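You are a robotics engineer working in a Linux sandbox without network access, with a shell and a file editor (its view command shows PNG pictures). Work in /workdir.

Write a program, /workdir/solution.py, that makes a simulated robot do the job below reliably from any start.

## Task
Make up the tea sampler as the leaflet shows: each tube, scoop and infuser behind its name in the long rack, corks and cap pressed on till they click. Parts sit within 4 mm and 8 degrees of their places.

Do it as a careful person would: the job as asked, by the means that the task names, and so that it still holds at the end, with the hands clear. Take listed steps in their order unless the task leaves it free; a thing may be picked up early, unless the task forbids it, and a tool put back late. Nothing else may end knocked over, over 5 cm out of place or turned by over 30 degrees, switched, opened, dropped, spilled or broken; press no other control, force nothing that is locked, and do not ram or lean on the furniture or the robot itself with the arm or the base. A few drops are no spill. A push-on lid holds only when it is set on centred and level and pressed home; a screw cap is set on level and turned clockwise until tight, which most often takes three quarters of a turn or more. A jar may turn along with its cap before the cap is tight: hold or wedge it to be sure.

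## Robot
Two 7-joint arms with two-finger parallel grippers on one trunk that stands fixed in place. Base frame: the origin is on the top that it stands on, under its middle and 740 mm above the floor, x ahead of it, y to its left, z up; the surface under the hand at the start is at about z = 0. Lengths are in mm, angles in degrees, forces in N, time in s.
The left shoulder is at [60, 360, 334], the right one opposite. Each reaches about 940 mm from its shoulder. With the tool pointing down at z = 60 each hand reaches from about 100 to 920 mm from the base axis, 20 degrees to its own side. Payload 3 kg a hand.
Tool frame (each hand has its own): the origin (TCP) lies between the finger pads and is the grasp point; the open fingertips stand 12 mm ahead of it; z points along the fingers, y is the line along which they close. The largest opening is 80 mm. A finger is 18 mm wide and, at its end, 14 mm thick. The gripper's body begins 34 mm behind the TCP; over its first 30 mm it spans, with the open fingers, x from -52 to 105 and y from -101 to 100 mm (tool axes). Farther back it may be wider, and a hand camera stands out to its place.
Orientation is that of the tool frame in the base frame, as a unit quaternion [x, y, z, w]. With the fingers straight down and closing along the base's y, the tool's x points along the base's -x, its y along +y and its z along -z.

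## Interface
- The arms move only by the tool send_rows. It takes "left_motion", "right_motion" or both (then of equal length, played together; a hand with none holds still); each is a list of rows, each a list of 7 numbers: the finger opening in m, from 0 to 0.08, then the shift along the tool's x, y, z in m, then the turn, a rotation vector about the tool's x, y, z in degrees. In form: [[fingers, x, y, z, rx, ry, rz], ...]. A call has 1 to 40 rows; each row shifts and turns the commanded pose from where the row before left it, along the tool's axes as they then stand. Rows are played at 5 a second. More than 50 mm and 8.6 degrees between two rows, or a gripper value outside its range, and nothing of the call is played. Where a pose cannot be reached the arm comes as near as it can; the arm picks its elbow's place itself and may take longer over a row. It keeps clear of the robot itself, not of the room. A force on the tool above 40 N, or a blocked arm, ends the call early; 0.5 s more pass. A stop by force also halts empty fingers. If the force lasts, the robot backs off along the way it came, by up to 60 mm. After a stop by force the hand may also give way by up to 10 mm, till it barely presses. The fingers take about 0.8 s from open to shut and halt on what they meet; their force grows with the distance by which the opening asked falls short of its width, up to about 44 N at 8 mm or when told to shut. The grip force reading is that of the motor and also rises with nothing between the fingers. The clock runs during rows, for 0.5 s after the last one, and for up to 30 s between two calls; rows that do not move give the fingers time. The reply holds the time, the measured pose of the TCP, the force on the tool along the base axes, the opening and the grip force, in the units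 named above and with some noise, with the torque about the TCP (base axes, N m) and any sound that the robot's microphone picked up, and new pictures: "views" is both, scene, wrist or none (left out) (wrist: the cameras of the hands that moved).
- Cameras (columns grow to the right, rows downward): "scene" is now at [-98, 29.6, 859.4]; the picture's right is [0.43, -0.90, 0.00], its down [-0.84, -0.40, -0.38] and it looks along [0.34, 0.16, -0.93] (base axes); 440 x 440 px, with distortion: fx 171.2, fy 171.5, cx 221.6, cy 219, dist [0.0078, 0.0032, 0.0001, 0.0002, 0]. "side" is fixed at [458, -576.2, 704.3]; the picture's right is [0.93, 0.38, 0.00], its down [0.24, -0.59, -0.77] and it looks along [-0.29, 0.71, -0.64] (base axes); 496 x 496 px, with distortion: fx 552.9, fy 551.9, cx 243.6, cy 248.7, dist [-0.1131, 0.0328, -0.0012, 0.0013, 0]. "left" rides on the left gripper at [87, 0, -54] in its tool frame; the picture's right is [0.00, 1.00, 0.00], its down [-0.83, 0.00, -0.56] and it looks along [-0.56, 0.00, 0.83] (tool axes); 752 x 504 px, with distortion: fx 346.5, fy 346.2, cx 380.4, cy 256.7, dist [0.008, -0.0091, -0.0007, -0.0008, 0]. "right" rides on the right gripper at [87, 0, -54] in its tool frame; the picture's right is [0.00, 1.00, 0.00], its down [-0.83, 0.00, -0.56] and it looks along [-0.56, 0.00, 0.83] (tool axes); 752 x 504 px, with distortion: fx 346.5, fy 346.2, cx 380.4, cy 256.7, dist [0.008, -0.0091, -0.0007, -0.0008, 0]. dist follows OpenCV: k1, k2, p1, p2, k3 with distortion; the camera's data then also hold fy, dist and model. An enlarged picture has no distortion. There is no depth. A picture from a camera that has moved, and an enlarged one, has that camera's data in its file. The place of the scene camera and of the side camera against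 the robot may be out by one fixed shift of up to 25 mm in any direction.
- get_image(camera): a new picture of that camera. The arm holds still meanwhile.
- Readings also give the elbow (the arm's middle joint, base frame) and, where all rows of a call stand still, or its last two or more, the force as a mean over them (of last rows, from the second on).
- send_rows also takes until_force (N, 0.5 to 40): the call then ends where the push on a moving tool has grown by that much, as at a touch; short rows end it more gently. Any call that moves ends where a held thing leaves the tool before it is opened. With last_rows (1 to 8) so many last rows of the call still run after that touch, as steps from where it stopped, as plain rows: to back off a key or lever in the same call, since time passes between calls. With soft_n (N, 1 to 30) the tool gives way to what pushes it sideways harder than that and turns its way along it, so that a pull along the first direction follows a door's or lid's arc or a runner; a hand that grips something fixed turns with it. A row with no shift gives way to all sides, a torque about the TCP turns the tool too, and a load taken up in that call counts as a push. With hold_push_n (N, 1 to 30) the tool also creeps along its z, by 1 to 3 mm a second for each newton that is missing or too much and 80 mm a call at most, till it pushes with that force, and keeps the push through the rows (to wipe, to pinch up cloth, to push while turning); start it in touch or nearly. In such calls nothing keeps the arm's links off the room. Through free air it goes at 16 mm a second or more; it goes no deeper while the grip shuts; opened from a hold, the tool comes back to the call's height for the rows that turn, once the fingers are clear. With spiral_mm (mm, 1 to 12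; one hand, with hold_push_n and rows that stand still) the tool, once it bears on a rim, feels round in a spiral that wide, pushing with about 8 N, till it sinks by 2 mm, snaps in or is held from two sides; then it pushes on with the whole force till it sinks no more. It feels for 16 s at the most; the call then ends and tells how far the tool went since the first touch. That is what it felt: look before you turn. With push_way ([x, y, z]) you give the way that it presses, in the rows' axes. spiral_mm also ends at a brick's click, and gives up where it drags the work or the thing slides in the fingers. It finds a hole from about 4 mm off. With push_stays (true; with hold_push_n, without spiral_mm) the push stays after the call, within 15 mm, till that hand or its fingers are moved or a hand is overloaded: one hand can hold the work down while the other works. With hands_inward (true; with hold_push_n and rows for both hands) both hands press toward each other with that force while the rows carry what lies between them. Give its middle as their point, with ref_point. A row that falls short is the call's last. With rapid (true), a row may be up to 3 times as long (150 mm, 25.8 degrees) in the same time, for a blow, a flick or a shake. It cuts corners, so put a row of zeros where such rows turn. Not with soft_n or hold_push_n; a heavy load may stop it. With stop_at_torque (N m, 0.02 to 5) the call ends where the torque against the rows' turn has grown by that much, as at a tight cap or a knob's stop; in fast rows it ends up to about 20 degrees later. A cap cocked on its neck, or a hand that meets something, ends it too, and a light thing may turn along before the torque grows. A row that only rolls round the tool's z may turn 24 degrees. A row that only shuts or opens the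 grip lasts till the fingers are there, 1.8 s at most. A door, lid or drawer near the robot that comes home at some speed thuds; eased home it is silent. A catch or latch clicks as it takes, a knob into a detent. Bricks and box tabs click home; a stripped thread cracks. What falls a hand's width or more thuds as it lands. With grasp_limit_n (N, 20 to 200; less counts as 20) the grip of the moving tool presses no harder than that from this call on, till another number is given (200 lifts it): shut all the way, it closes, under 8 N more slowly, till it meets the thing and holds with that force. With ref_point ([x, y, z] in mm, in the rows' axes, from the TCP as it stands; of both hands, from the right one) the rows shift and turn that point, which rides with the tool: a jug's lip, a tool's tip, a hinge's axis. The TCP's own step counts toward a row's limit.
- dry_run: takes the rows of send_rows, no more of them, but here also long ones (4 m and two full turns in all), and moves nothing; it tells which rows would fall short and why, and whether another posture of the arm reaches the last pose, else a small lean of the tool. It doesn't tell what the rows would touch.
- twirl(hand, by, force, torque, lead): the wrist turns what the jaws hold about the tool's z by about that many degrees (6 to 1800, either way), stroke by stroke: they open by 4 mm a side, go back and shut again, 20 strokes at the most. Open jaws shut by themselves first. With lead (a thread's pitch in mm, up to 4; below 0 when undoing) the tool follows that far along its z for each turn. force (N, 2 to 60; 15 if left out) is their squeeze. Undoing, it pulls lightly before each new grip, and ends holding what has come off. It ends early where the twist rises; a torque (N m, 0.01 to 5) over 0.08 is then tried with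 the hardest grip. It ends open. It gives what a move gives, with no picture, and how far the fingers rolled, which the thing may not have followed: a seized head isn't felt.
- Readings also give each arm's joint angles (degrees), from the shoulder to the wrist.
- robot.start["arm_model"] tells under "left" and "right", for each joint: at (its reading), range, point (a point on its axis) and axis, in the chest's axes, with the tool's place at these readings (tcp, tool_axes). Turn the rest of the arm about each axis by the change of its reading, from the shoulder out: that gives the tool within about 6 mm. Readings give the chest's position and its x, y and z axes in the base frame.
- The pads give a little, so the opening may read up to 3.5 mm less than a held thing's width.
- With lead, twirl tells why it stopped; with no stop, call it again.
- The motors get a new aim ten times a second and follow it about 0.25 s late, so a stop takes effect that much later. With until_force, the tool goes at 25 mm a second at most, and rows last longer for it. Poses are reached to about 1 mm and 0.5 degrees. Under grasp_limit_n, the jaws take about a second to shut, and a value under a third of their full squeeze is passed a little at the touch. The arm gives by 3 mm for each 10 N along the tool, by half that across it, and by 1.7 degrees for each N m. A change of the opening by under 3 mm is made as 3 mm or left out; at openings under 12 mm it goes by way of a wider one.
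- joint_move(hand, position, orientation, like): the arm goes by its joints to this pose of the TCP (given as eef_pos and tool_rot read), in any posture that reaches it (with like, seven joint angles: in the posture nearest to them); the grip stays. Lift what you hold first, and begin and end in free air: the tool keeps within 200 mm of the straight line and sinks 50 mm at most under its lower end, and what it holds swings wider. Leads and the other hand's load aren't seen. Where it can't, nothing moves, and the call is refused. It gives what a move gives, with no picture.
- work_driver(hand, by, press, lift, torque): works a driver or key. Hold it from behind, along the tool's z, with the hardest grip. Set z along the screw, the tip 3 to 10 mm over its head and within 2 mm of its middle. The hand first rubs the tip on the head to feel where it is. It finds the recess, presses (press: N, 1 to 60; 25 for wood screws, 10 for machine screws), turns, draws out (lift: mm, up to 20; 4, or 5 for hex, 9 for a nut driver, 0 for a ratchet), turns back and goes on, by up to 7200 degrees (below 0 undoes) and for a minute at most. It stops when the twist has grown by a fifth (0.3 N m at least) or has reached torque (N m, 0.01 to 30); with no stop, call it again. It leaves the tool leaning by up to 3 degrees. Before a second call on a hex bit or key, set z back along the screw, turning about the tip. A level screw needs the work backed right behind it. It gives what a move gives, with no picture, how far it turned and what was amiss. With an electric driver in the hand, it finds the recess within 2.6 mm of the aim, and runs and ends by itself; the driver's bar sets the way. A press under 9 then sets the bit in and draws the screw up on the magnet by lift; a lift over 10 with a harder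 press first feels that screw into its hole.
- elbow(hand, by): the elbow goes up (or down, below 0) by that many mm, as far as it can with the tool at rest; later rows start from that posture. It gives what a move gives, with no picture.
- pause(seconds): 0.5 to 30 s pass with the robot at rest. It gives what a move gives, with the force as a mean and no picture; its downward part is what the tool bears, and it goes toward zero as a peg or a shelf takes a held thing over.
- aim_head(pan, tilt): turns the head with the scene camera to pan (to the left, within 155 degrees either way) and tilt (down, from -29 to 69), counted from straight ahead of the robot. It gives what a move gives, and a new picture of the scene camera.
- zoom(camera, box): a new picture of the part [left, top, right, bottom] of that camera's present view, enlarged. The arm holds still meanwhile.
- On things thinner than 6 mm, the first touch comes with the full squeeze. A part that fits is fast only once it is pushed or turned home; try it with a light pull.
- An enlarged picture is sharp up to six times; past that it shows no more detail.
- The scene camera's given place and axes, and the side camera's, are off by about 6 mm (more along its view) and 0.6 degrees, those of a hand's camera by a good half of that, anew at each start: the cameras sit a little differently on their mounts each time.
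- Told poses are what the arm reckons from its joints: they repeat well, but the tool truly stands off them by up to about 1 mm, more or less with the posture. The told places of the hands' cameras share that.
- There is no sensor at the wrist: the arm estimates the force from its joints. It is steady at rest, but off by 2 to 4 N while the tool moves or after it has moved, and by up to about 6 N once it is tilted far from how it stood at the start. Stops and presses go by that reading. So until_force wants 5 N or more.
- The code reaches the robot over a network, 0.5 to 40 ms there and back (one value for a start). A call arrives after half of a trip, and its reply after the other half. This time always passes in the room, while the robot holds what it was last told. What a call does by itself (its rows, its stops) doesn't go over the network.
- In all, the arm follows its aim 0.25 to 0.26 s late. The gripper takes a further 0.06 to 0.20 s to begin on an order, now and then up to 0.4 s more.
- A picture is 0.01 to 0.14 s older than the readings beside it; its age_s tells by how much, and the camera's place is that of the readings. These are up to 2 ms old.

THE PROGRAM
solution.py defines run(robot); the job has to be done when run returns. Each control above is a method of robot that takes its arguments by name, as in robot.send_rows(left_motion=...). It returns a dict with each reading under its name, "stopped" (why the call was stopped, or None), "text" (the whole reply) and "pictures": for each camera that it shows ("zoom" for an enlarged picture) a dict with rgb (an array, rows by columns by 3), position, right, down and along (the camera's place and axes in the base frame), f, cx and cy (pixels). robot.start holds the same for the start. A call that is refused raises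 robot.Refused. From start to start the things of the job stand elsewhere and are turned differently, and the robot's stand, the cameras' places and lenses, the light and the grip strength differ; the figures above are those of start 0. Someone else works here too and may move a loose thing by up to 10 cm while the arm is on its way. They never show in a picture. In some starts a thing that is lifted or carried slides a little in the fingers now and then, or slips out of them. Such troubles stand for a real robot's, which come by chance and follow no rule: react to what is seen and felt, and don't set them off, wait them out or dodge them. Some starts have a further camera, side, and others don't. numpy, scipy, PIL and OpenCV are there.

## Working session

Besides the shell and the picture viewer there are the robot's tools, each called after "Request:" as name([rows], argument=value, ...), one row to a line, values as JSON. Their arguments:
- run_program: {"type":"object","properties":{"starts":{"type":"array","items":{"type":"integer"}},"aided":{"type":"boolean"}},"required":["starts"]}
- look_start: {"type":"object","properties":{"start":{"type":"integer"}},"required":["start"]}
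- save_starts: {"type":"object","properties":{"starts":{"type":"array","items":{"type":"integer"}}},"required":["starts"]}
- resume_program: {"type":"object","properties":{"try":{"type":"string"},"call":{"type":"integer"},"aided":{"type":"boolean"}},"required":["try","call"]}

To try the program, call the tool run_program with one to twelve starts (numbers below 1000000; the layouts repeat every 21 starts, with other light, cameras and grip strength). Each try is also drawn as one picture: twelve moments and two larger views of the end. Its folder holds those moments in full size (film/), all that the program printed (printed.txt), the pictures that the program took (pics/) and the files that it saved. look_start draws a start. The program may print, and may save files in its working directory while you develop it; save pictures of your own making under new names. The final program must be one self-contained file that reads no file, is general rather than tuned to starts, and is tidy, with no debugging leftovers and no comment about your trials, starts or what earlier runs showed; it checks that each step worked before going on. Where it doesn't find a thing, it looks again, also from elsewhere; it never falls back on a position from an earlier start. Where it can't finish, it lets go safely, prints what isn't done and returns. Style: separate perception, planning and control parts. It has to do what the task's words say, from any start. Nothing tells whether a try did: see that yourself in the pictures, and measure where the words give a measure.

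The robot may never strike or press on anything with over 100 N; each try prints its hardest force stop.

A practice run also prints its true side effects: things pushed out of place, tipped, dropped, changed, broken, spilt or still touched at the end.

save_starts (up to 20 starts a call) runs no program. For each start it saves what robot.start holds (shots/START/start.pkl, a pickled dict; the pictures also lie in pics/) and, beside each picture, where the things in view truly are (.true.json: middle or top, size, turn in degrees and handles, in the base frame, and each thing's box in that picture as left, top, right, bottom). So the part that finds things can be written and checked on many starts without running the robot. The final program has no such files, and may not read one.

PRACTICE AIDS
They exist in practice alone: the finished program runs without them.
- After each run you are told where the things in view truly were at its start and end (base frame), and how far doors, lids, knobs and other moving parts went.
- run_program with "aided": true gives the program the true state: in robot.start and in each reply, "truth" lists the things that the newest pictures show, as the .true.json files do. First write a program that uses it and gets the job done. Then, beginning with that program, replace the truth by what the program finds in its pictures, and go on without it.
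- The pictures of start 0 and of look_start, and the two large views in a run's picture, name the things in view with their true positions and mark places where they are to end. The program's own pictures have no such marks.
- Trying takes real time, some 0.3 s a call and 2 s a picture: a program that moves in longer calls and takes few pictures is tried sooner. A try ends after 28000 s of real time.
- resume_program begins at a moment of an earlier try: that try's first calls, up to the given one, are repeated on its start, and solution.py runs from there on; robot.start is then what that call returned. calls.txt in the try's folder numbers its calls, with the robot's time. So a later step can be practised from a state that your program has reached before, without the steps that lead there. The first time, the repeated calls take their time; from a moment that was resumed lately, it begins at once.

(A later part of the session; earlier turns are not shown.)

```bash
cd /workdir && cat dev/src/20_find.py dev/src/25_scene.py
```

```text
# ======================================================================== perception: finding things on the table

TABLE = np.array([[-110.0, -800.0], [650.0, 830.0]])  # the corners of the area that is searched
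TEA_TINTS = {"mint": (-0.35, -0.20), "rose": (0.25, 0.45), "chamomile": (-0.05, -0.27), "lavender": (-0.05, 0.72),
             "marigold": (0.30, -0.49), "cornflower": (-0.38, 0.84), "rosehip": (0.63, 0.15), "cinnamon": (0.16, 0.06)}
CORK_TINT, CAP_TINT = (0.13, 0.07), (-0.20, 0.36)  # all against the table's tint


def stamp(shape, yaw, pitch, reach):
    """The pattern `shape(x, y)` turned by yaw, as a kernel for plans."""
    spots = grid_of(np.array([[-reach] * 2, [reach + 1] * 2], float), pitch) @ turn_z(yaw)[:2, :2]
    return shape(spots[..., 0], spots[..., 1]).astype(np.float32)


def peaks(score, grid, floor, apart):
    """The cells of the local maxima above `floor`, best first."""
    size = 2 * int(apart / (grid[1, 0, 0] - grid[0, 0, 0])) + 1
    found = []
    for cell in sorted(map(tuple, np.argwhere((score > floor) & (score == ndimage.maximum_filter(score, size)))),
                       key=lambda cell: -score[cell]):
        if all(norm(grid[cell] - grid[other]) > apart for other in found):
            found.append(cell)
    return found


class Ground:
    """Where the table is bare, and where it is white; whatever else lies on it counts as a low obstacle."""
    PITCH, HEIGHT = 2.5, 40.0

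    def __init__(self, views):
        self.grid = grid_of(TABLE, self.PITCH)
        plans = [view.plan(self.grid, 0.0) for view in views]
        white = sum(shown & (colours.min(2) > 0.55 * (colours.max(2) + 30)) for colours, shown in plans)
        self.white = white / np.maximum(sum(shown for _, shown in plans), 1)
        self.bare, self.known = np.zeros((2,) + self.white.shape, bool)
        self.update(views, [])

    def update(self, views, blocks):
        """Takes in more views, and known things: what lies close round those is their shadow, not an obstacle."""
        for view in views:
            colours, shown = view.plan(self.grid, 0.0)
            self.bare |= shown & (norm(tint(colours) - view.wood) < 0.08)
        for block in blocks:
            self.known |= block.distance(np.pad(self.grid, ((0, 0), (0, 0), (0, 1)), constant_values=6.0)) < 22
        free = ndimage.binary_closing(self.bare) | self.known
        self.room = self.PITCH * ndimage.distance_transform_edt(np.pad(free, 1))[1:-1, 1:-1]

    def cells(self, points):
        cells = np.round((points[..., :2] - TABLE[0]) / self.PITCH).astype(int).clip(0, np.array(self.bare.shape) - 1)
        return cells[..., 0], cells[..., 1]

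    def free_around(self, spot, beside_things):
        """Whether the table is bare all round this spot or, if `beside_things` will do, taken by known things."""
        cells = self.cells(np.concatenate([ring(radius, 0) for radius in (20, 24, 28)])[:, :2] + spot[:2])
        return (self.bare[cells] | (self.known[cells] & beside_things)).mean() > 0.75

    def distance(self, points):
        return np.hypot(self.room[self.cells(points)], np.maximum(points[..., 2] - self.HEIGHT, 0))


def find_leaflets(ground):
    """A block for each leaflet: an A3 sheet that leans back at 60 degrees from a white edge on the table."""
    def strip(at, low, high):
        return lambda x, y: ((np.abs(x - at) < 12) & (np.abs(y) >= low) & (np.abs(y) < high)) / (24 * 420 / pitch ** 2)

    pitch, yaws = 2 * ground.PITCH, np.arange(-40.0, 41, 2)
    grid, white, bare = (plan[::2, ::2].astype(np.float32) for plan in (ground.grid, ground.white, ground.bare))
    scores = []
    for yaw in yaws:
        paper, beside, ahead, table = (
            cv2.filter2D(plan, -1, stamp(shape, yaw, pitch, 260), borderType=cv2.BORDER_REPLICATE)
            for plan, shape in ((white, strip(14, 0, 210)), (white, strip(14, 210, 250)),
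                                (white, strip(-14, 0, 210)), (bare, strip(-14, 0, 210))))
        scores.append((paper - ahead - beside) * (table > 0.6))
    blocks = []
    for cell in peaks(np.max(scores, 0), grid, 0.55, 300):
        axes = turn_z(yaws[np.argmax(scores, 0)[cell]]) @ turn_by([0, 30, 0])
        blocks.append(Block(at_height(grid[cell], 0) + axes @ [70, 0, 100], (75, 213, 200), axes))
    return blocks


def find_rack(views, pitch=4.0):
    """Pose (x, y, yaw) of the rack, a dark bar with a row of darker holes, or None. Its x points to the infuser."""
    def rack(x, y):
        off = np.hypot(x % 36 - 18, y)
        hole, between = (np.abs(x) < 144) & (off < 11), (np.abs(x) < 150) & (np.abs(y) < 20) & (off > 15)
        bar, table = (np.abs(x) < 180) & (np.abs(y) < 40), (np.abs(x) < 180) & (np.abs(np.abs(y) - 60) < 10)
        return sum(light / light.sum() - dark / dark.sum() for light, dark in ((between, hole), (table, bar)))

    grid = grid_of(TABLE, pitch)
    plans = [view.plan(grid, RACK_TOP) for view in views]
    count = sum(shown for _, shown in plans)
    level = sum(np.log(colour[..., 0] + 10) * shown for colour, shown in plans) / np.maximum(count, 1)
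    level = np.where(count > 0, level, np.median(level[count > 0]) - 0.5).astype(np.float32)
    guesses = []
    for yaw in np.arange(-180.0, 0, 2.5):
        score = cv2.filter2D(level, -1, stamp(rack, yaw, pitch, 196))
        guesses.append((score.max(), *grid.reshape(-1, 2)[score.argmax()], yaw))
    _, x, y, yaw = max(guesses)
    rims = holes_outline(HOLES)
    fits = [fit_outline(views, lambda pose, view: rims.placed(at_height(pose, 0), turn_z(pose[2])),
                        [x + shift * np.cos(np.radians(yaw)), y + shift * np.sin(np.radians(yaw)), way],
                        [6, 6, 2], (6, 4, 3, 3)) for way in (yaw, yaw + 180) for shift in (-36, 0, 36)]
    best = max(fits, key=lambda fit: fit.support)
    return best.values if best.support > 0.2 else None


def probe(view, spots, pattern):
    """Colours at a pattern of points (towards the camera, aside, up) about each spot, and where all are shown."""
    towards = view.position[:2] - spots
    towards /= np.maximum(norm(towards), 1e-6)[:, None]
    xy = spots[:, None] + pattern[:, :1] * towards[:, None] + pattern[:, 1:2] * (towards[:, None, ::-1] * [-1, 1])
    colours, shown = view.colours(np.concatenate([xy, np.broadcast_to(pattern[:, 2:], xy.shape[:2] + (1,))], -1))
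    return colours, shown.all(1)


def fan(radius, z, angles):
    """Pattern points on a level circle; angle 0 is towards the camera."""
    angles = np.radians(angles)
    return np.stack([radius * np.cos(angles), radius * np.sin(angles), np.full(len(angles), float(z))], 1)


def score_map(views, grid, height, rate, share):
    """For each spot the mean of its best marks `rate(view, spots)`, from this share of the views that show it."""
    spots = grid.reshape(-1, 2)
    marks = np.full((len(views), len(spots)), np.nan)
    for row, view in zip(marks, views):
        seen = view.plan(grid, height)[1].ravel()
        row[seen] = rate(view, spots[seen])
    used = np.maximum(np.ceil(share * np.isfinite(marks).sum(0)), 2)
    ranked = -np.sort(-np.nan_to_num(marks).clip(0), 0)
    return ((ranked * (np.arange(len(views))[:, None] < used)).sum(0) / used).reshape(grid.shape[:2])


def rate_head(radius):
    """Marks for a stopper's dark head of this radius on the light table."""
    inside = np.concatenate([fan(0.72 * radius, 26, np.arange(0, 360, 45)), fan(radius, 16, [-35, 0, 35])])
    outside = fan(radius + 4.5, 26, np.linspace(75, 285, 9))

    def rate(view, spots):
        colours, shown = probe(view, spots, np.concatenate([inside, outside]))
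        dark, light = np.split(colours[..., 1] + 5, [len(inside)], 1)
        return np.where(shown, 1 - np.sort(dark, 1)[:, -2] / np.sort(light, 1)[:, 2], np.nan)
    return rate


def rate_band(view, spots):
    """Marks for the white band of a tube in a stand: paler than what is below, above and beside it."""
    z = STAND_FLOOR + (BAND_LOW + BAND_HIGH) / 2
    pattern = [fan(BAND_RADIUS, z + up, np.arange(-60, 61, 20)) for up in (0, -16, 17)] + [fan(21, z, [-75, 75])]
    colours, shown = probe(view, spots, np.concatenate(pattern))
    band, below, above, beside = np.split(colours.min(2), [7, 14, 21], 1)
    marks = np.sort((band - np.maximum(below, above)) / (band + 40), 1)[:, 1:].clip(-0.2, 0.5).mean(1)
    marks *= (5 * np.median(band / (colours[:, :7].max(2) + 10), 1) - 1.25).clip(0, 1)
    level = np.median(band, 1)
    marks = np.minimum(marks, (level - beside.max(1)) / (level + 40) + 0.15)
    return np.where(shown & (norm(view.position[:2] - spots) > 0.2 * (view.position[2] - z)), marks, np.nan)


def stand_places(pose, side):
    """The feet of a stand's four tubes and of its tool; `side` is where the back tube stands."""
    places = np.array([[0, -58, 0], [0, 0, 0], [0, 58, 0], [68, 58 * side, 0], [68, 0, 0]], float)
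    return places @ turn_z(pose[2]).T + at_height(pose, STAND_FLOOR)


def find_stands(views, pitch=2.5):
    """The two stands, by the bands of their tubes: for each its pose and side, as `stand_places` takes them."""
    grid = grid_of(TABLE, pitch)
    marks = np.sqrt(ndimage.maximum_filter(score_map(views, grid, STAND_FLOOR + BAND_HIGH, rate_band, 0.6), 3))
    best, how = np.zeros(marks.shape), np.zeros(marks.shape + (2,))
    for side in (1, -1):
        for yaw in np.arange(-180.0, 180, 2):
            shifts = np.round(stand_places([0, 0, yaw], side)[:4, :2] / pitch).astype(int)
            score = np.mean([np.roll(marks, -shift, (0, 1)) for shift in shifts], 0) ** 2
            how[score > best] = yaw, side
            best = np.maximum(best, score)
    stands = []
    for cell in peaks(best, grid, 0.12, 150)[:2]:
        yaw, side = how[cell]

        def bands(pose, view, side=side):
            return Outline.join([seen_from(view, band_outline, foot, np.eye(3)) for foot in stand_places(pose, side)[:4]])

        stands.append((fit_outline(views, bands, [*grid[cell], yaw], [4, 4, 3], (4, 3, 2, 2), "white").values, side))
    return stands


def tint_at(views, centre, radius):
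    """The tint, against the table's, of a level disc, in the views that look down on it most steeply."""
    disc = np.concatenate([ring(radius * share, 0, 12) for share in (0.35, 0.7, 1.0)]) + centre
    tints = []
    for view in sorted(views, key=lambda view: norm((view.position - centre)[:2])):
        colours, shown = view.colours(disc)
        if shown.all():
            tints.append(tint(np.median(colours, 0)) - view.wood)
    return np.mean(tints[:2], 0) if tints else np.full(2, 9.0)


def name_teas(views, feet):
    """Which tea each tube holds: {tea: foot}. A tube whose colour fits none is left out."""
    seen = np.array([tint_at(views, foot + 71 * UP, 6) for foot in feet]).reshape(-1, 2)
    misfit = norm(seen[:, None] - np.array([TEA_TINTS[tea] for tea in TEAS]))
    return {TEAS[j]: feet[i] for i, j in zip(*linear_sum_assignment(misfit ** 2)) if misfit[i, j] < 0.25}


def find_stoppers(views, ground):
    """("cork" or "cap", spot) of what may be stoppers on the table, the clearest first."""
    grid = grid_of(TABLE, 3.0)
    score = np.maximum(*(score_map(views, grid, 26, rate_head(radius), 0.7) for radius in (13.5, 10.5)))
    found = []
    for cell in peaks(score, grid, 0.1, 18):
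        if ground.free_around(grid[cell], True):
            cork, cap = norm(tint_at(views, at_height(grid[cell], 22), 5) - [CORK_TINT, CAP_TINT])
            if min(cork, cap) < 0.2:
                found.append(("cork" if cork < cap else "cap", grid[cell]))
    return found


# ======================================================================== perception: what is known of the scene

@dataclass(eq=False)
class Kind:
    """A kind of part. Heights count from its foot."""
    height: float
    radius: float
    opaque: float  # it hides what is behind it up to this height
    grip: float  # where the TCP takes it
    outline: callable
    image: str  # the picture's channel in which its outline stands out
    plug: float = 0.0  # how deep it goes into what it stoppers


TUBE = Kind(100.0, 13.0, BAND_HIGH, 90.0, band_outline, "white")
KINDS = {**{tea: TUBE for tea in TEAS},
         "scoop": Kind(108.0, 13.5, 108.0, 89.0, scoop_outline, "grey"),
         "infuser": Kind(100.0, 9.0, 100.0, 90.0, infuser_outline, "grey"),
         "cork": Kind(27.0, 13.5, 27.0, 24.0, stopper_outline(CORK_HEAD, CORK_PLUG, False), "yellow", 11.0),
         "cap": Kind(26.0, 10.5, 26.0, 20.0, stopper_outline(CAP_HEAD, CAP_PLUG, True), "warmth", 9.0)}
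ROBOT_BLOCKS = (
    [Block(np.array([60.0, y, 65]), (0, 0, 65), radius=62) for y in (-360, 360)]
    + [Block(np.array([60.0, y, 0]), (0, 0, 10), radius=78) for y in (-360, 360)]
    + [Block(np.array([-25.0, y, 20]), (40, 60, 40), radius=32) for y in (-360, 360)]
    + [Block(np.array([0.0, 0, 0]), (0, 0, 40), radius=52), Block(np.array([-15.0, 0, 85]), (82, 26, 10), radius=6),
       Block(np.array([-60.0, 0, 475]), (12, 8, 385), turn_by([0, -8.5, 0]), 10),
       Block(np.array([-110.0, 0, 860]), (0, 0, 0), radius=90)])
# The robot keeps these balls (x, y, z, radius) about a hand out of a wide zone round the foot of each arm.
ZONES = {hand: [Block(np.array([63.0, 354.5 * side, 0]), (0, 0, 123), radius=radius) for side, radius in ((own, 100), (-own, 107))]
         for hand, own in zip(HANDS, (1, -1))}
ZONE_BALLS = np.array([(2, 39, -8, 17.5), (2, -39, -8, 17.5), (1, 80.5, -49, 21), (1, -80.5, -49, 21), (84, 0, -71, 21.5),
                       (-46, 0, -56, 10), (0, 63, -115, 32), (0, -63, -115, 32)])
BEHIND_MAST = Block(np.array([-560.0, 0, 500]), (500, 1, 800))  # no arm reaches round the back of the mast
TOP = Block(np.array([300.0, 0, -100]), (900, 1500, 100))
WALL = Block(np.array([880.0, 0, 0]), (200, 1500, 1500))
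LOW_AIR = Block(np.array([300.0, 0, 0]), (900, 1500, 130))  # all that stands on the table, but for the leaflets
ANY_LEAFLET = Block(np.array([680.0, 0, 0]), (200, 1500, 270))


@dataclass(eq=False)
class Place:
    """Where a part is, or is to go: in or over a hole of the rack, in a stand, or on the table."""
    foot: np.ndarray
    yaw: float = 0.0  # where the scoop's mouth faces, or where a lying part's top points
    hole: str = None
    depth: float = 0.0  # how far under a rim the foot is
    tilt: int = 0  # 90 if it lies, 180 if it stands on its head

    @property
    def lying(self):
        return self.tilt == 90

    @property
    def axes(self):
        return turn_z(self.yaw) @ turn_by([0, self.tilt, 0])


def on_table(kind, spot, tilt=0, yaw=0.0):
    """The place of a part that rests on the table with its middle over this spot."""
    place = Place(None, yaw, tilt=tilt)
    place.foot = at_height(spot, kind.radius if place.lying else kind.height / 2) - kind.height / 2 * place.axes[:, 2]
    return place


@dataclass(eq=False)
class Part:
    name: str
    place: Place
    flaw: str = None  # what is amiss with it though it is in its place

    @property
    def kind(self):
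        return KINDS[self.name]

    @property
    def middle(self):
        return self.place.foot + self.place.axes[:, 2] * self.kind.height / 2

    def body(self, height):
        foot, axes, radius = self.place.foot, self.place.axes, self.kind.radius + 0.5
        if self.place.tilt:
            return Block(foot + axes[:, 2] * height / 2, (radius, radius, height / 2), axes)
        return Can(foot, foot[2], foot[2] + height, radius)


class Scene:
    def __init__(self):
        self.rack, self.ground, self.parts = None, None, []
        self.stands, self.leaflets = [], [ANY_LEAFLET]
        self.barred = []  # (hand, tcp, axes) that the robot would not go to

    def seat(self, hole, stopper=None):
        """The place in this hole of the rack or, for a stopper, on what stands in it."""
        rim, depth = (RACK_FLOOR + 100, KINDS[stopper].plug) if stopper else (RACK_TOP, RACK_TOP - RACK_FLOOR)
        foot = turn_z(self.rack[2]) @ [HOLES[hole][0], 0, 0] + at_height(self.rack, rim - depth)
        return Place(foot, self.rack[2] - 90, hole, depth)

    def at(self, hole, stopper=False):
        """The part that stands in this hole, or the stopper on it, or None."""
        return next((part for part in self.parts if part.place.hole == hole and bool(part.kind.plug) == stopper), None)

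    def named(self, name):
        return [part for part in self.parts if part.name == name]

    def missing(self):
        """The names of the parts that are yet to be found."""
        return [name for name in KINDS if len(self.named(name)) < (len(TEAS) if name == "cork" else 1)]

    def move_rack(self, pose):
        """Takes the rack, and what stands in it, to be at this pose."""
        turn = turn_z(pose[2] - self.rack[2])
        for part in self.parts:
            if part.place.hole:
                part.place.foot = turn @ (part.place.foot - at_height(self.rack, 0)) + at_height(pose, 0)
                part.place.yaw += pose[2] - self.rack[2]
        self.rack = np.array(pose)

    def furniture(self):
        centre, axes = at_height(self.rack, 0), turn_z(self.rack[2])
        return [TOP, WALL, Block(centre, (182, 24, RACK_TOP), axes), Block(centre, (188, 45, 6), axes),
                *self.stands, *self.leaflets]

    def solids(self, without=None):
        return self.furniture() + [part.body(part.kind.height) for part in self.parts if part is not without]

    def screens(self, without=None):
        return self.furniture()[1:] + ROBOT_BLOCKS + [part.body(part.kind.opaque) for part in self.parts if part is not without]

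    def airspace(self):
        """What a travelling arm keeps clear of."""
        return [LOW_AIR, WALL, *self.leaflets]


def locate(views, kind, place, screens, reach):
    """Where a part near `place` is in the views, and the share of its outline that shows there.

    `reach` is how many mm from `place` its edges are sought.
    """
    def placed(values):
        return replace(place, foot=values[:3], yaw=values[3])

    def outline(values, view):
        return seen_from(view, kind.outline, values[:3], placed(values).axes)

    guess = np.array([*place.foot, place.yaw])
    seen = {view: in_sight(view.position, outline(guess, view).points, screens) for view in views}
    views = [view for view in views if seen[view].any()]
    if not views:
        return place, 0.0
    reaches = np.maximum(np.array([reach, 0.9]) * views[-1].scale(place.foot + kind.grip * UP), [3.0, 2.0])
    fit = fit_outline(views, lambda values, view: outline(values, view).where(seen[view]), guess,
                      [4.0, 4.0, 0.7, 15.0 if place.lying else 1.0], np.geomspace(*reaches, 4), kind.image)
    return placed(fit.values), fit.support


def attitude(views, kind, place):
    """How a part is tilted and turned about its foot at `place`: a fit whose values are a rotation vector."""
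    def outline(turn, view):
        return seen_from(view, kind.outline, place.foot, turn_by(turn) @ place.axes)

    return max((fit_outline(views, outline, [0, 0, turn], [3, 3, 15], (12, 8, 5, 3, 2, 2), kind.image) for turn in (0, -20, 20)),
               key=lambda fit: fit.support)


def locate_rack(views, scene, hole, screens):
    """The rack's pose by the rims of this empty hole and those near it, and the share of them that shows there."""
    near = [name for name in HOLES if name == hole or not scene.at(name) and abs(HOLES[name][0] - HOLES[hole][0]) < 80]
    rims = Outline.join([holes_outline([hole], 40), holes_outline(near)])
    rims.points[:, 0] -= HOLES[hole][0]
    guess = np.array([*scene.seat(hole).foot[:2], 0.0, scene.rack[2]])

    def outline(values):
        return rims.placed(values[:3], turn_z(values[3]))

    seen = {view: in_sight(view.position, outline(guess).points, screens) for view in views}
    fit = fit_outline(views, lambda values, view: outline(values).where(seen[view]), guess, [3, 3, 0.7, 0.2], (7, 4, 2, 2))
    yaw = fit.values[3]
    return np.r_[fit.values[:2] - turn_z(yaw)[:2, 0] * HOLES[hole][0], yaw], fit.support


def read_stands(views, scene):
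    """Enters the stands, their tubes and their tools into the scene."""
    stands = find_stands(views)
    places = [stand_places(*stand) for stand in stands]
    scene.stands = [Block(at_height((feet[1] + feet[4]) / 2, 0), (57, 82, STAND_TOP), turn_z(pose[2]))
                    for (pose, _), feet in zip(stands, places)]
    teas = name_teas(views, [foot for feet in places for foot in feet[:4]])
    scene.parts = [Part(tea, Place(foot, depth=STAND_TOP - STAND_FLOOR)) for tea, foot in teas.items()]
    if len(stands) == 2:
        tools = [Place(feet[4], pose[2] + 180, depth=STAND_TOP - STAND_FLOOR)
                 for (pose, _), feet in zip(stands, places)]
        tools.sort(key=lambda place: tint_at(views, place.foot + 100 * UP, 6) @ [-1, 1])  # wood first, then steel
        scene.parts += [Part(name, place) for name, place in zip(("scoop", "infuser"), tools)]


def settle_stopper(views, kind, spot, screens):
    """How a stopper near this spot stands or lies on the table, and the share of its outline that shows so."""
    upright = locate(views, kind, Place(at_height(spot, 0)), screens, 4.0)
    if upright[1] > 0.85:
        return upright
    guesses = [on_table(kind, spot, 90, yaw) for yaw in range(0, 360, 30)]
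    lying = max((locate(views, kind, guess, screens, 5.0) for guess in guesses), key=lambda found: found[1])
    return lying if lying[1] > upright[1] + 0.05 else upright


def read_stoppers(views, scene):
    """Enters the corks and the cap on the table into the scene, in place of those known before."""
    scene.parts = [part for part in scene.parts if part.place.hole or not part.kind.plug]
    solids, screens = scene.solids() + ROBOT_BLOCKS, scene.screens()
    scene.ground.update(views, scene.solids()[2:] + ROBOT_BLOCKS)
    spots = [(name, spot) for name, spot in find_stoppers(views, scene.ground)
             if least_distance(at_height(spot, 20)[None], solids) > 10]
    for in_the_open, enough in ((True, 0.55), (False, 0.77)):
        found = [(name, *settle_stopper(views, KINDS[name], spot, screens)) for name, spot in spots
                 if name in scene.missing() and scene.ground.free_around(spot, False) == in_the_open]
        for name, place, support in sorted(found, key=lambda entry: -entry[2]):
            if support > enough and name in scene.missing():
                scene.parts.append(Part(name, place))
    scene.ground.update([], scene.solids()[2:])
```

```bash
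cd /workdir && cat dev/src/30_arm.py dev/src/35_route.py dev/src/40_reach.py
```

```text
# ======================================================================== planning: the arms

# The left arm is the mirror image of the right one. Joint angles are the robot's readings.
SHOULDER = np.array([60.0, -360.0, 334.0])
MIRROR = {"left": np.array([1.0, -1.0, 1.0]), "right": np.ones(3)}
UPPER_ARM, FOREARM, ELBOW_OFFSET, WRIST_OFFSET, WRIST_TO_TCP = 316.0, 384.0, 82.5, 88.0, 207.0
LINKS = [(0, 0, 0), (0, 0, -1), (0, UPPER_ARM, 1), (ELBOW_OFFSET, 0, 1),
         (-ELBOW_OFFSET, FOREARM, -1), (0, 0, 1), (WRIST_OFFSET, 0, 1)]  # offset, length, quarter twists
JOINT_SIGN = np.array([1, 1, 1, -1, 1, -1, 1])
JOINT_ZERO = np.array([0, 0, 0, 0, 0, 180, 0])
JOINT_LOW = np.array([-164.0, -99, -164, 6, -164, -33, -209])
JOINT_HIGH = np.array([164.0, 99, 164, 174, 164, 179, 119])

# Balls (link, x, y, z, radius) that cover an arm; link 7 is the tool.
BALLS = np.array(
    [(0, 0, 0, -170, 56), (0, 0, 0, -130, 56), (0, 0, -20, -85, 56), (0, 0, -50, -45, 56), (0, 0, -74, 0, 66),
     (0, 0, -30, 0, 56), (1, 0, 0, 30, 56), (1, 0, 0, 74, 66), (1, 0, -45, 50, 56), (1, 0, -85, 20, 56),
     (1, 0, -130, 0, 56), (1, 0, -170, 0, 56), (2, 0, 0, -100, 56), (2, 15, 10, -65, 56), (2, 50, 35, -30, 55),
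     (2, 82, 56, 0, 56), (2, 82, 20, 0, 56), (3, 0, 0, 20, 56), (3, 0, 0, 56, 56), (3, -45, 35, 35, 55),
     (3, -75, 70, 8, 56), (3, -82, 105, 0, 56), (4, 0, 0, -225, 56), (4, 0, 15, -195, 52), (4, 0, 55, -165, 38),
     (4, 0, 78, -130, 32), (4, 0, 88, -95, 32), (4, 0, 92, -60, 35), (4, 0, 82, 0, 50), (4, 0, 35, 0, 50),
     (5, 0, 0, 8, 50), (5, 45, 10, 3, 50), (5, 88, -10, 0, 46), (5, 88, 38, 0, 46), (6, 0, 0, 68, 46)]
    + [(7, 0, y, z, 27) for y in (-80, -40, 0, 40, 80) for z in (-56, -88)]
    + [(7, 0, -70, -122, 24), (7, 0, 70, -122, 24), (7, -36, 0, -60, 26), (7, 90, 0, -58, 22), (7, 55, 0, -78, 14),
       (7, 0, -50, -20, 16), (7, 0, 50, -20, 16), (7, 0, -47, 3, 11), (7, 0, 47, 3, 11)], float)
BALL_LINK = BALLS[:, 0].astype(int)
ON_TOOL = BALL_LINK == 7
SELF_PAIRS = np.array([(i, j) for i, a in enumerate(BALL_LINK) for j, b in enumerate(BALL_LINK)
                       if (a <= 1 and b >= 4 and j > 23) or (a in (2, 3) and b == 7) or (a == 4 and b == 7)]).T


def link_frames(hand, joints):
    """Frames (..., 8, 4, 4) of the seven links and the tool."""
    q = np.radians(np.asarray(joints, float) * JOINT_SIGN + JOINT_ZERO)
    frame = np.broadcast_to(np.eye(4), q.shape[:-1] + (4, 4)).copy()
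    frame[..., :3, 3] = SHOULDER
    frames = []
    for i, (offset, length, sa) in enumerate(LINKS):
        ca, c, s = 1 - abs(sa), np.cos(q[..., i]), np.sin(q[..., i])
        step = np.zeros_like(frame)
        step[..., 0, 0], step[..., 0, 1] = c, -s
        step[..., 1, 0], step[..., 1, 1] = s * ca, c * ca
        step[..., 2, 0], step[..., 2, 1] = s * sa, c * sa
        step[..., 1:3, 2] = -sa, ca
        step[..., 3] = offset, -sa * length, ca * length, 1
        frame = frame @ step
        frames.append(frame)
    to_tool = np.diag([-1.0, -MIRROR[hand][1], 1.0, 1.0])
    to_tool[2, 3] = WRIST_TO_TCP
    frames = np.stack(frames + [frame @ to_tool], -3)
    frames[..., :3, :] *= MIRROR[hand][:, None]
    return frames


def tool_pose(hand, joints):
    frame = link_frames(hand, joints)[..., 7, :, :]
    return frame[..., :3, 3], frame[..., :3, :3]


def ball_centres(frames):
    own = frames[..., BALL_LINK, :3, :]
    return (own[..., :3] @ BALLS[:, 1:4, None])[..., 0] + own[..., 3]


def postures(hand, position, axes, step=4.0):
    """All postures within the joint ranges that give this tool pose, by steps of the last joint."""
    flip = MIRROR[hand]
    position, axes = position * flip, axes * flip[:, None] * flip
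    q7 = np.radians(np.arange(JOINT_LOW[6] + 1, JOINT_HIGH[6], step))
    x6 = np.outer(-np.cos(q7), axes[:, 0]) + np.outer(np.sin(q7), axes[:, 1])
    z6 = np.cross(axes[:, 2], x6)
    span = SHOULDER - (position - WRIST_TO_TCP * axes[:, 2] - WRIST_OFFSET * x6)
    d = norm(span)
    back = span / d[:, None]
    upper, fore = np.hypot(UPPER_ARM, ELBOW_OFFSET), np.hypot(FOREARM, ELBOW_OFFSET)
    e1 = z6 - dot(back, z6)[:, None] * back
    with np.errstate(invalid="ignore", divide="ignore"):
        at_shoulder = np.arccos((d * d + upper ** 2 - fore ** 2) / (2 * d * upper)) + np.arctan(ELBOW_OFFSET / UPPER_ARM)
        at_wrist = np.arccos((d * d + fore ** 2 - upper ** 2) / (2 * d * fore)) + np.arctan(ELBOW_OFFSET / FOREARM)
        swivel = np.arccos(-dot(back, z6) / np.tan(at_wrist) / norm(e1))[:, None]
        e1 = e1 / norm(e1)[:, None]
    a, b = at_shoulder[:, None], at_wrist[:, None]
    found = []
    for side in (1, -1):
        out = np.cos(swivel) * e1 + side * np.sin(swivel) * np.cross(back, e1)
        z5 = -np.cos(b) * back - np.sin(b) * out
        z3, x3 = -np.cos(a) * back + np.sin(a) * out, -np.sin(a) * back - np.cos(a) * out
        z4, x5 = np.cross(x3, z3), np.cross(z5, z6)
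        q5 = np.arctan2(-dot(x5, z4), dot(x5, np.cross(z5, z4)))
        q6 = (1.5 * np.pi - np.arctan2(dot(x6, z5), dot(x6, x5))) % (2 * np.pi) - np.pi / 2
        for facing in (1, -1):
            q1 = np.arctan2(facing * z3[:, 1], facing * z3[:, 0])
            q2 = facing * np.arccos(np.clip(z3[:, 2], -1, 1))
            z2 = np.stack([-np.sin(q1), np.cos(q1), 0 * q1], -1)
            q3 = np.arctan2(dot(x3, z2), dot(x3, np.cross(z2, z3)))
            found.append(np.stack([q1, q2, q3, at_shoulder + at_wrist, q5, q6, q7], -1))
    found = np.degrees(np.concatenate(found))
    return found[joint_margin(found) >= 0]


def joint_margin(joints):
    return np.minimum(joints - JOINT_LOW, JOINT_HIGH - joints).min(-1)


def jacobian(hand, frames):
    """Tool speed (m, rad) for each radian of a joint."""
    axis = frames[..., :7, :3, 2] * (JOINT_SIGN * MIRROR[hand][1])[:, None]
    lever = (frames[..., 7:, :3, 3] - frames[..., :7, :3, 3]) / 1000
    return np.concatenate([np.cross(axis, lever), axis], -1).swapaxes(-1, -2)


def least_step(jac, error):
    gram = jac @ jac.swapaxes(-1, -2) + 1e-5 * np.eye(jac.shape[-2])
    return np.degrees(jac.swapaxes(-1, -2) @ np.linalg.solve(gram, error[..., None]))[..., 0]


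def follow(hand, joints, position, axes, step=20.0):
    """Postures (steps, n, 7) along a straight line to a pose, as the robot picks them when it plays rows."""
    joints = np.atleast_2d(joints).astype(float)
    start, start_axes = tool_pose(hand, joints[0])
    turn = turn_of(axes @ start_axes.T)
    count = int(max(norm(position - start) / step, norm(turn) / 6)) + 1
    path = []
    for t in np.linspace(0, 1, count + 1)[1:]:
        aim, aim_axes = start + t * (position - start), turn_by(t * turn) @ start_axes
        for _ in range(2):
            frames = link_frames(hand, joints)
            twist = np.cross(frames[:, 7, :3, :3].swapaxes(1, 2), aim_axes.T).sum(1) / 2
            error = np.concatenate([(aim - frames[:, 7, :3, 3]) / 1000, twist], -1)
            joints = joints + least_step(jacobian(hand, frames), error)
        path.append(joints)


# ======================================================================== planning: postures and routes

@dataclass
class Load:
    """What a hand carries: balls (x, y, z, radius) and its upward axis in the tool frame, and the tilt it bears."""
    balls: np.ndarray
    axis: np.ndarray
    tilt: float


class Space:
    """The room as one arm meets it."""
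    WRIST_SLACK = 22.0  # the balls of forearm and hand overlap before the real links touch

    def __init__(self, hand, other_joints, blocks, load=None):
        self.hand, self.load = hand, load
        self.blocks = blocks
        self.other = ball_centres(link_frames(other_hand(hand), other_joints))

    def clearance(self, joints, hand_too=True):
        """Least gap of each posture to the robot itself and the room; `hand_too` tests the hand against the room."""
        joints = np.atleast_2d(joints)
        frames = link_frames(self.hand, joints)
        centres, radius = ball_centres(frames), BALLS[:, 4]
        i, j = SELF_PAIRS
        slack = self.WRIST_SLACK * (BALL_LINK[i] == 4)
        gap = (norm(centres[:, i] - centres[:, j]) - radius[i] - radius[j] + slack).min(1)
        moving = BALL_LINK >= 2
        centres, radius, on_tool = centres[:, moving], radius[moving], ON_TOOL[moving]
        if self.load and hand_too:
            carried = self.load.balls[:, :3] @ frames[:, 7, :3, :3].swapaxes(1, 2) + frames[:, 7:, :3, 3]
            centres, radius = np.concatenate([centres, carried], 1), np.r_[radius, self.load.balls[:, 3]]
        squares = dot(centres, centres)[..., None] + dot(self.other, self.other) - 2 * centres @ self.other.T
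        gap = np.minimum(gap, (np.sqrt(np.maximum(squares, 0)) - radius[:, None] - BALLS[:, 4]).min((1, 2)) - 8)
        if not hand_too:
            centres, radius = centres[:, ~on_tool], radius[~on_tool]
        for block in [*ROBOT_BLOCKS, *ZONES[self.hand], BEHIND_MAST, *self.blocks]:
            gap = np.minimum(gap, (block.distance(centres) - radius).min(1))
        return gap

    def comfort(self, path, hand_too=True):
        """For paths (steps, n, 7): 1 far from joint stops, singular postures and obstacles, 0 or less if unusable."""
        flat = path.reshape(-1, 7)
        jac = jacobian(self.hand, link_frames(self.hand, flat)) * np.array([1, 1, 1, 0.3, 0.3, 0.3])[:, None]
        agility = np.sqrt(np.maximum(np.linalg.eigvalsh(jac @ jac.swapaxes(1, 2))[:, 0], 0))
        marks = np.minimum.reduce([(joint_margin(flat) - 1) / 14, (agility - 0.012) / 0.05,
                                   (self.clearance(flat, hand_too) - 5) / 35])
        return np.minimum(marks, 1).reshape(path.shape[:-1]).min(0)

    def tilt(self, joints):
        return np.degrees(np.arccos(np.clip((tool_pose(self.hand, joints)[1] @ self.load.axis)[..., 2], -1, 1)))

    def levelled(self, joints):
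        """The nearest posture that holds the load upright."""
        for _ in range(6):
            frames = link_frames(self.hand, joints)
            twist = np.cross(frames[7, :3, :3] @ self.load.axis, UP)
            joints = joints + least_step(jacobian(self.hand, frames)[3:5], twist[:2])
            joints = np.clip(joints, JOINT_LOW + 3, JOINT_HIGH - 3)
        return joints

    def leg(self, a, b, need, depth=3):
        """Postures that lead from a to b by straight joint moves, or None. `need(joints)` is the gap to keep."""
        line = np.linspace(a, b, int(np.abs(b - a).max() / 2.5) + 3)
        frames = link_frames(self.hand, line)
        tcp, elbow = frames[:, 7, :3, 3], frames[:, 3, :3, 3]
        tipped = self.load and self.tilt(line).max() > self.load.tilt
        swings = (norm(tcp - np.linspace(tcp[0], tcp[-1], len(tcp))).max() > 130
                  or tcp[:, 2].min() < min(tcp[0, 2], tcp[-1, 2]) - 35
                  or elbow[0, 2] - elbow[-1, 2] > 50)  # the robot would choose a posture with a higher elbow
        if not tipped and not swings:
            return [b] if (self.clearance(line) >= need(line)).all() else None
        if depth == 0:
            return None
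        middle = self.levelled((a + b) / 2) if tipped else (a + b) / 2
        first = self.leg(a, middle, need, depth - 1)
        second = first and self.leg(middle, b, need, depth - 1)
        return second and first + second

    def route(self, start, goal, rng, detour=False, gap=25.0):
        """Postures that lead from start to goal with a gap to everything, or None. A `detour` is not the direct way."""
        ends = np.array([start, goal])
        end_gaps = self.clearance(ends) - 3

        def need(line):
            away = np.abs(line[:, None] - ends).max(-1)
            return np.minimum((end_gaps + 0.5 * np.maximum(away - 6, 0)).min(1), gap)

        found = None if detour else self.leg(start, goal, need)
        for count in (150, 600, 1500):
            found = found or self.search(np.concatenate([ends, self.stopovers(ends, count, gap, rng)]), need)
        return found

    def stopovers(self, ends, count, gap, rng):
        """Free postures scattered around the line between two postures, and close around each."""
        t = np.clip(rng.uniform(-0.3, 1.3, (3 * count, 1)), 0, 1)
        spread = rng.uniform(5, 25 + count / 15, (3 * count, 1))
        joints = ends[0] + t * (ends[1] - ends[0]) + spread * rng.normal(size=(3 * count, 7))
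        joints = np.clip(joints, JOINT_LOW + 4, JOINT_HIGH - 4)
        if self.load:
            joints = np.array([self.levelled(q) for q in joints])
            joints = joints[self.tilt(joints) < self.load.tilt / 2]
        return joints[self.clearance(joints) > gap + 5][:count]

    def search(self, nodes, need):
        """Shortest route from node 0 to node 1; legs are only tested once a candidate route uses them."""
        length = norm((nodes[:, None] - nodes) * [1.2, 1.2, 1, 1, 0.6, 0.6, 0.3])
        cost, legs = 20 + length * (1 + length / 200), {(0, 1): None}
        for _ in range(120):
            total, before = dijkstra(cost, indices=0, return_predecessors=True)
            if total[1] > 1e5:
                return None
            chain = [1]
            while chain[0] != 0:
                chain.insert(0, before[chain[0]])
            steps = list(zip(chain, chain[1:]))
            for a, b in steps:
                if (a, b) not in legs:
                    legs[a, b] = self.leg(nodes[a], nodes[b], need)
                if legs[a, b] is None:
                    cost[a, b] = cost[b, a] = 1e6
            if all(legs[step] for step in steps):
                return [q for step in steps for q in legs[step]]
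        return None


def other_hand(hand):
    return HANDS[hand == HANDS[0]]


def joint_distance(a, b):
    return norm((a - b) * [1.2, 1.2, 1, 1, 0.7, 0.7, 0.4])


def vantages(space, start, target, distance, slant, yaw):
    """Postures whose camera looks at the target from about that far, `slant` off the vertical, facing about `yaw`."""
    found = []
    for swing in (0, -25, 25, -50, 50, -80, 80, -120, 120, 180):
        for further in (0, 60):
            axes = tool_axes(yaw + swing, slant - CAMERA_SLANT)
            position = target - axes @ (CAMERA_AXES[:, 2] * (distance + further) + CAMERA_PLACE)
            options = postures(space.hand, position, axes, step=8.0)
            if len(options):
                comfort = space.comfort(options[None])
                marks = np.minimum(comfort, 0.7) - joint_distance(options, start) / 500 - abs(swing) / 100 - further / 200
                best = np.argmax(np.where(comfort > 0.3, marks, -np.inf))
                if comfort[best] > 0.3:
                    found.append((marks[best], options[best]))
    return [joints for _, joints in sorted(found, key=lambda pair: -pair[0])]
```

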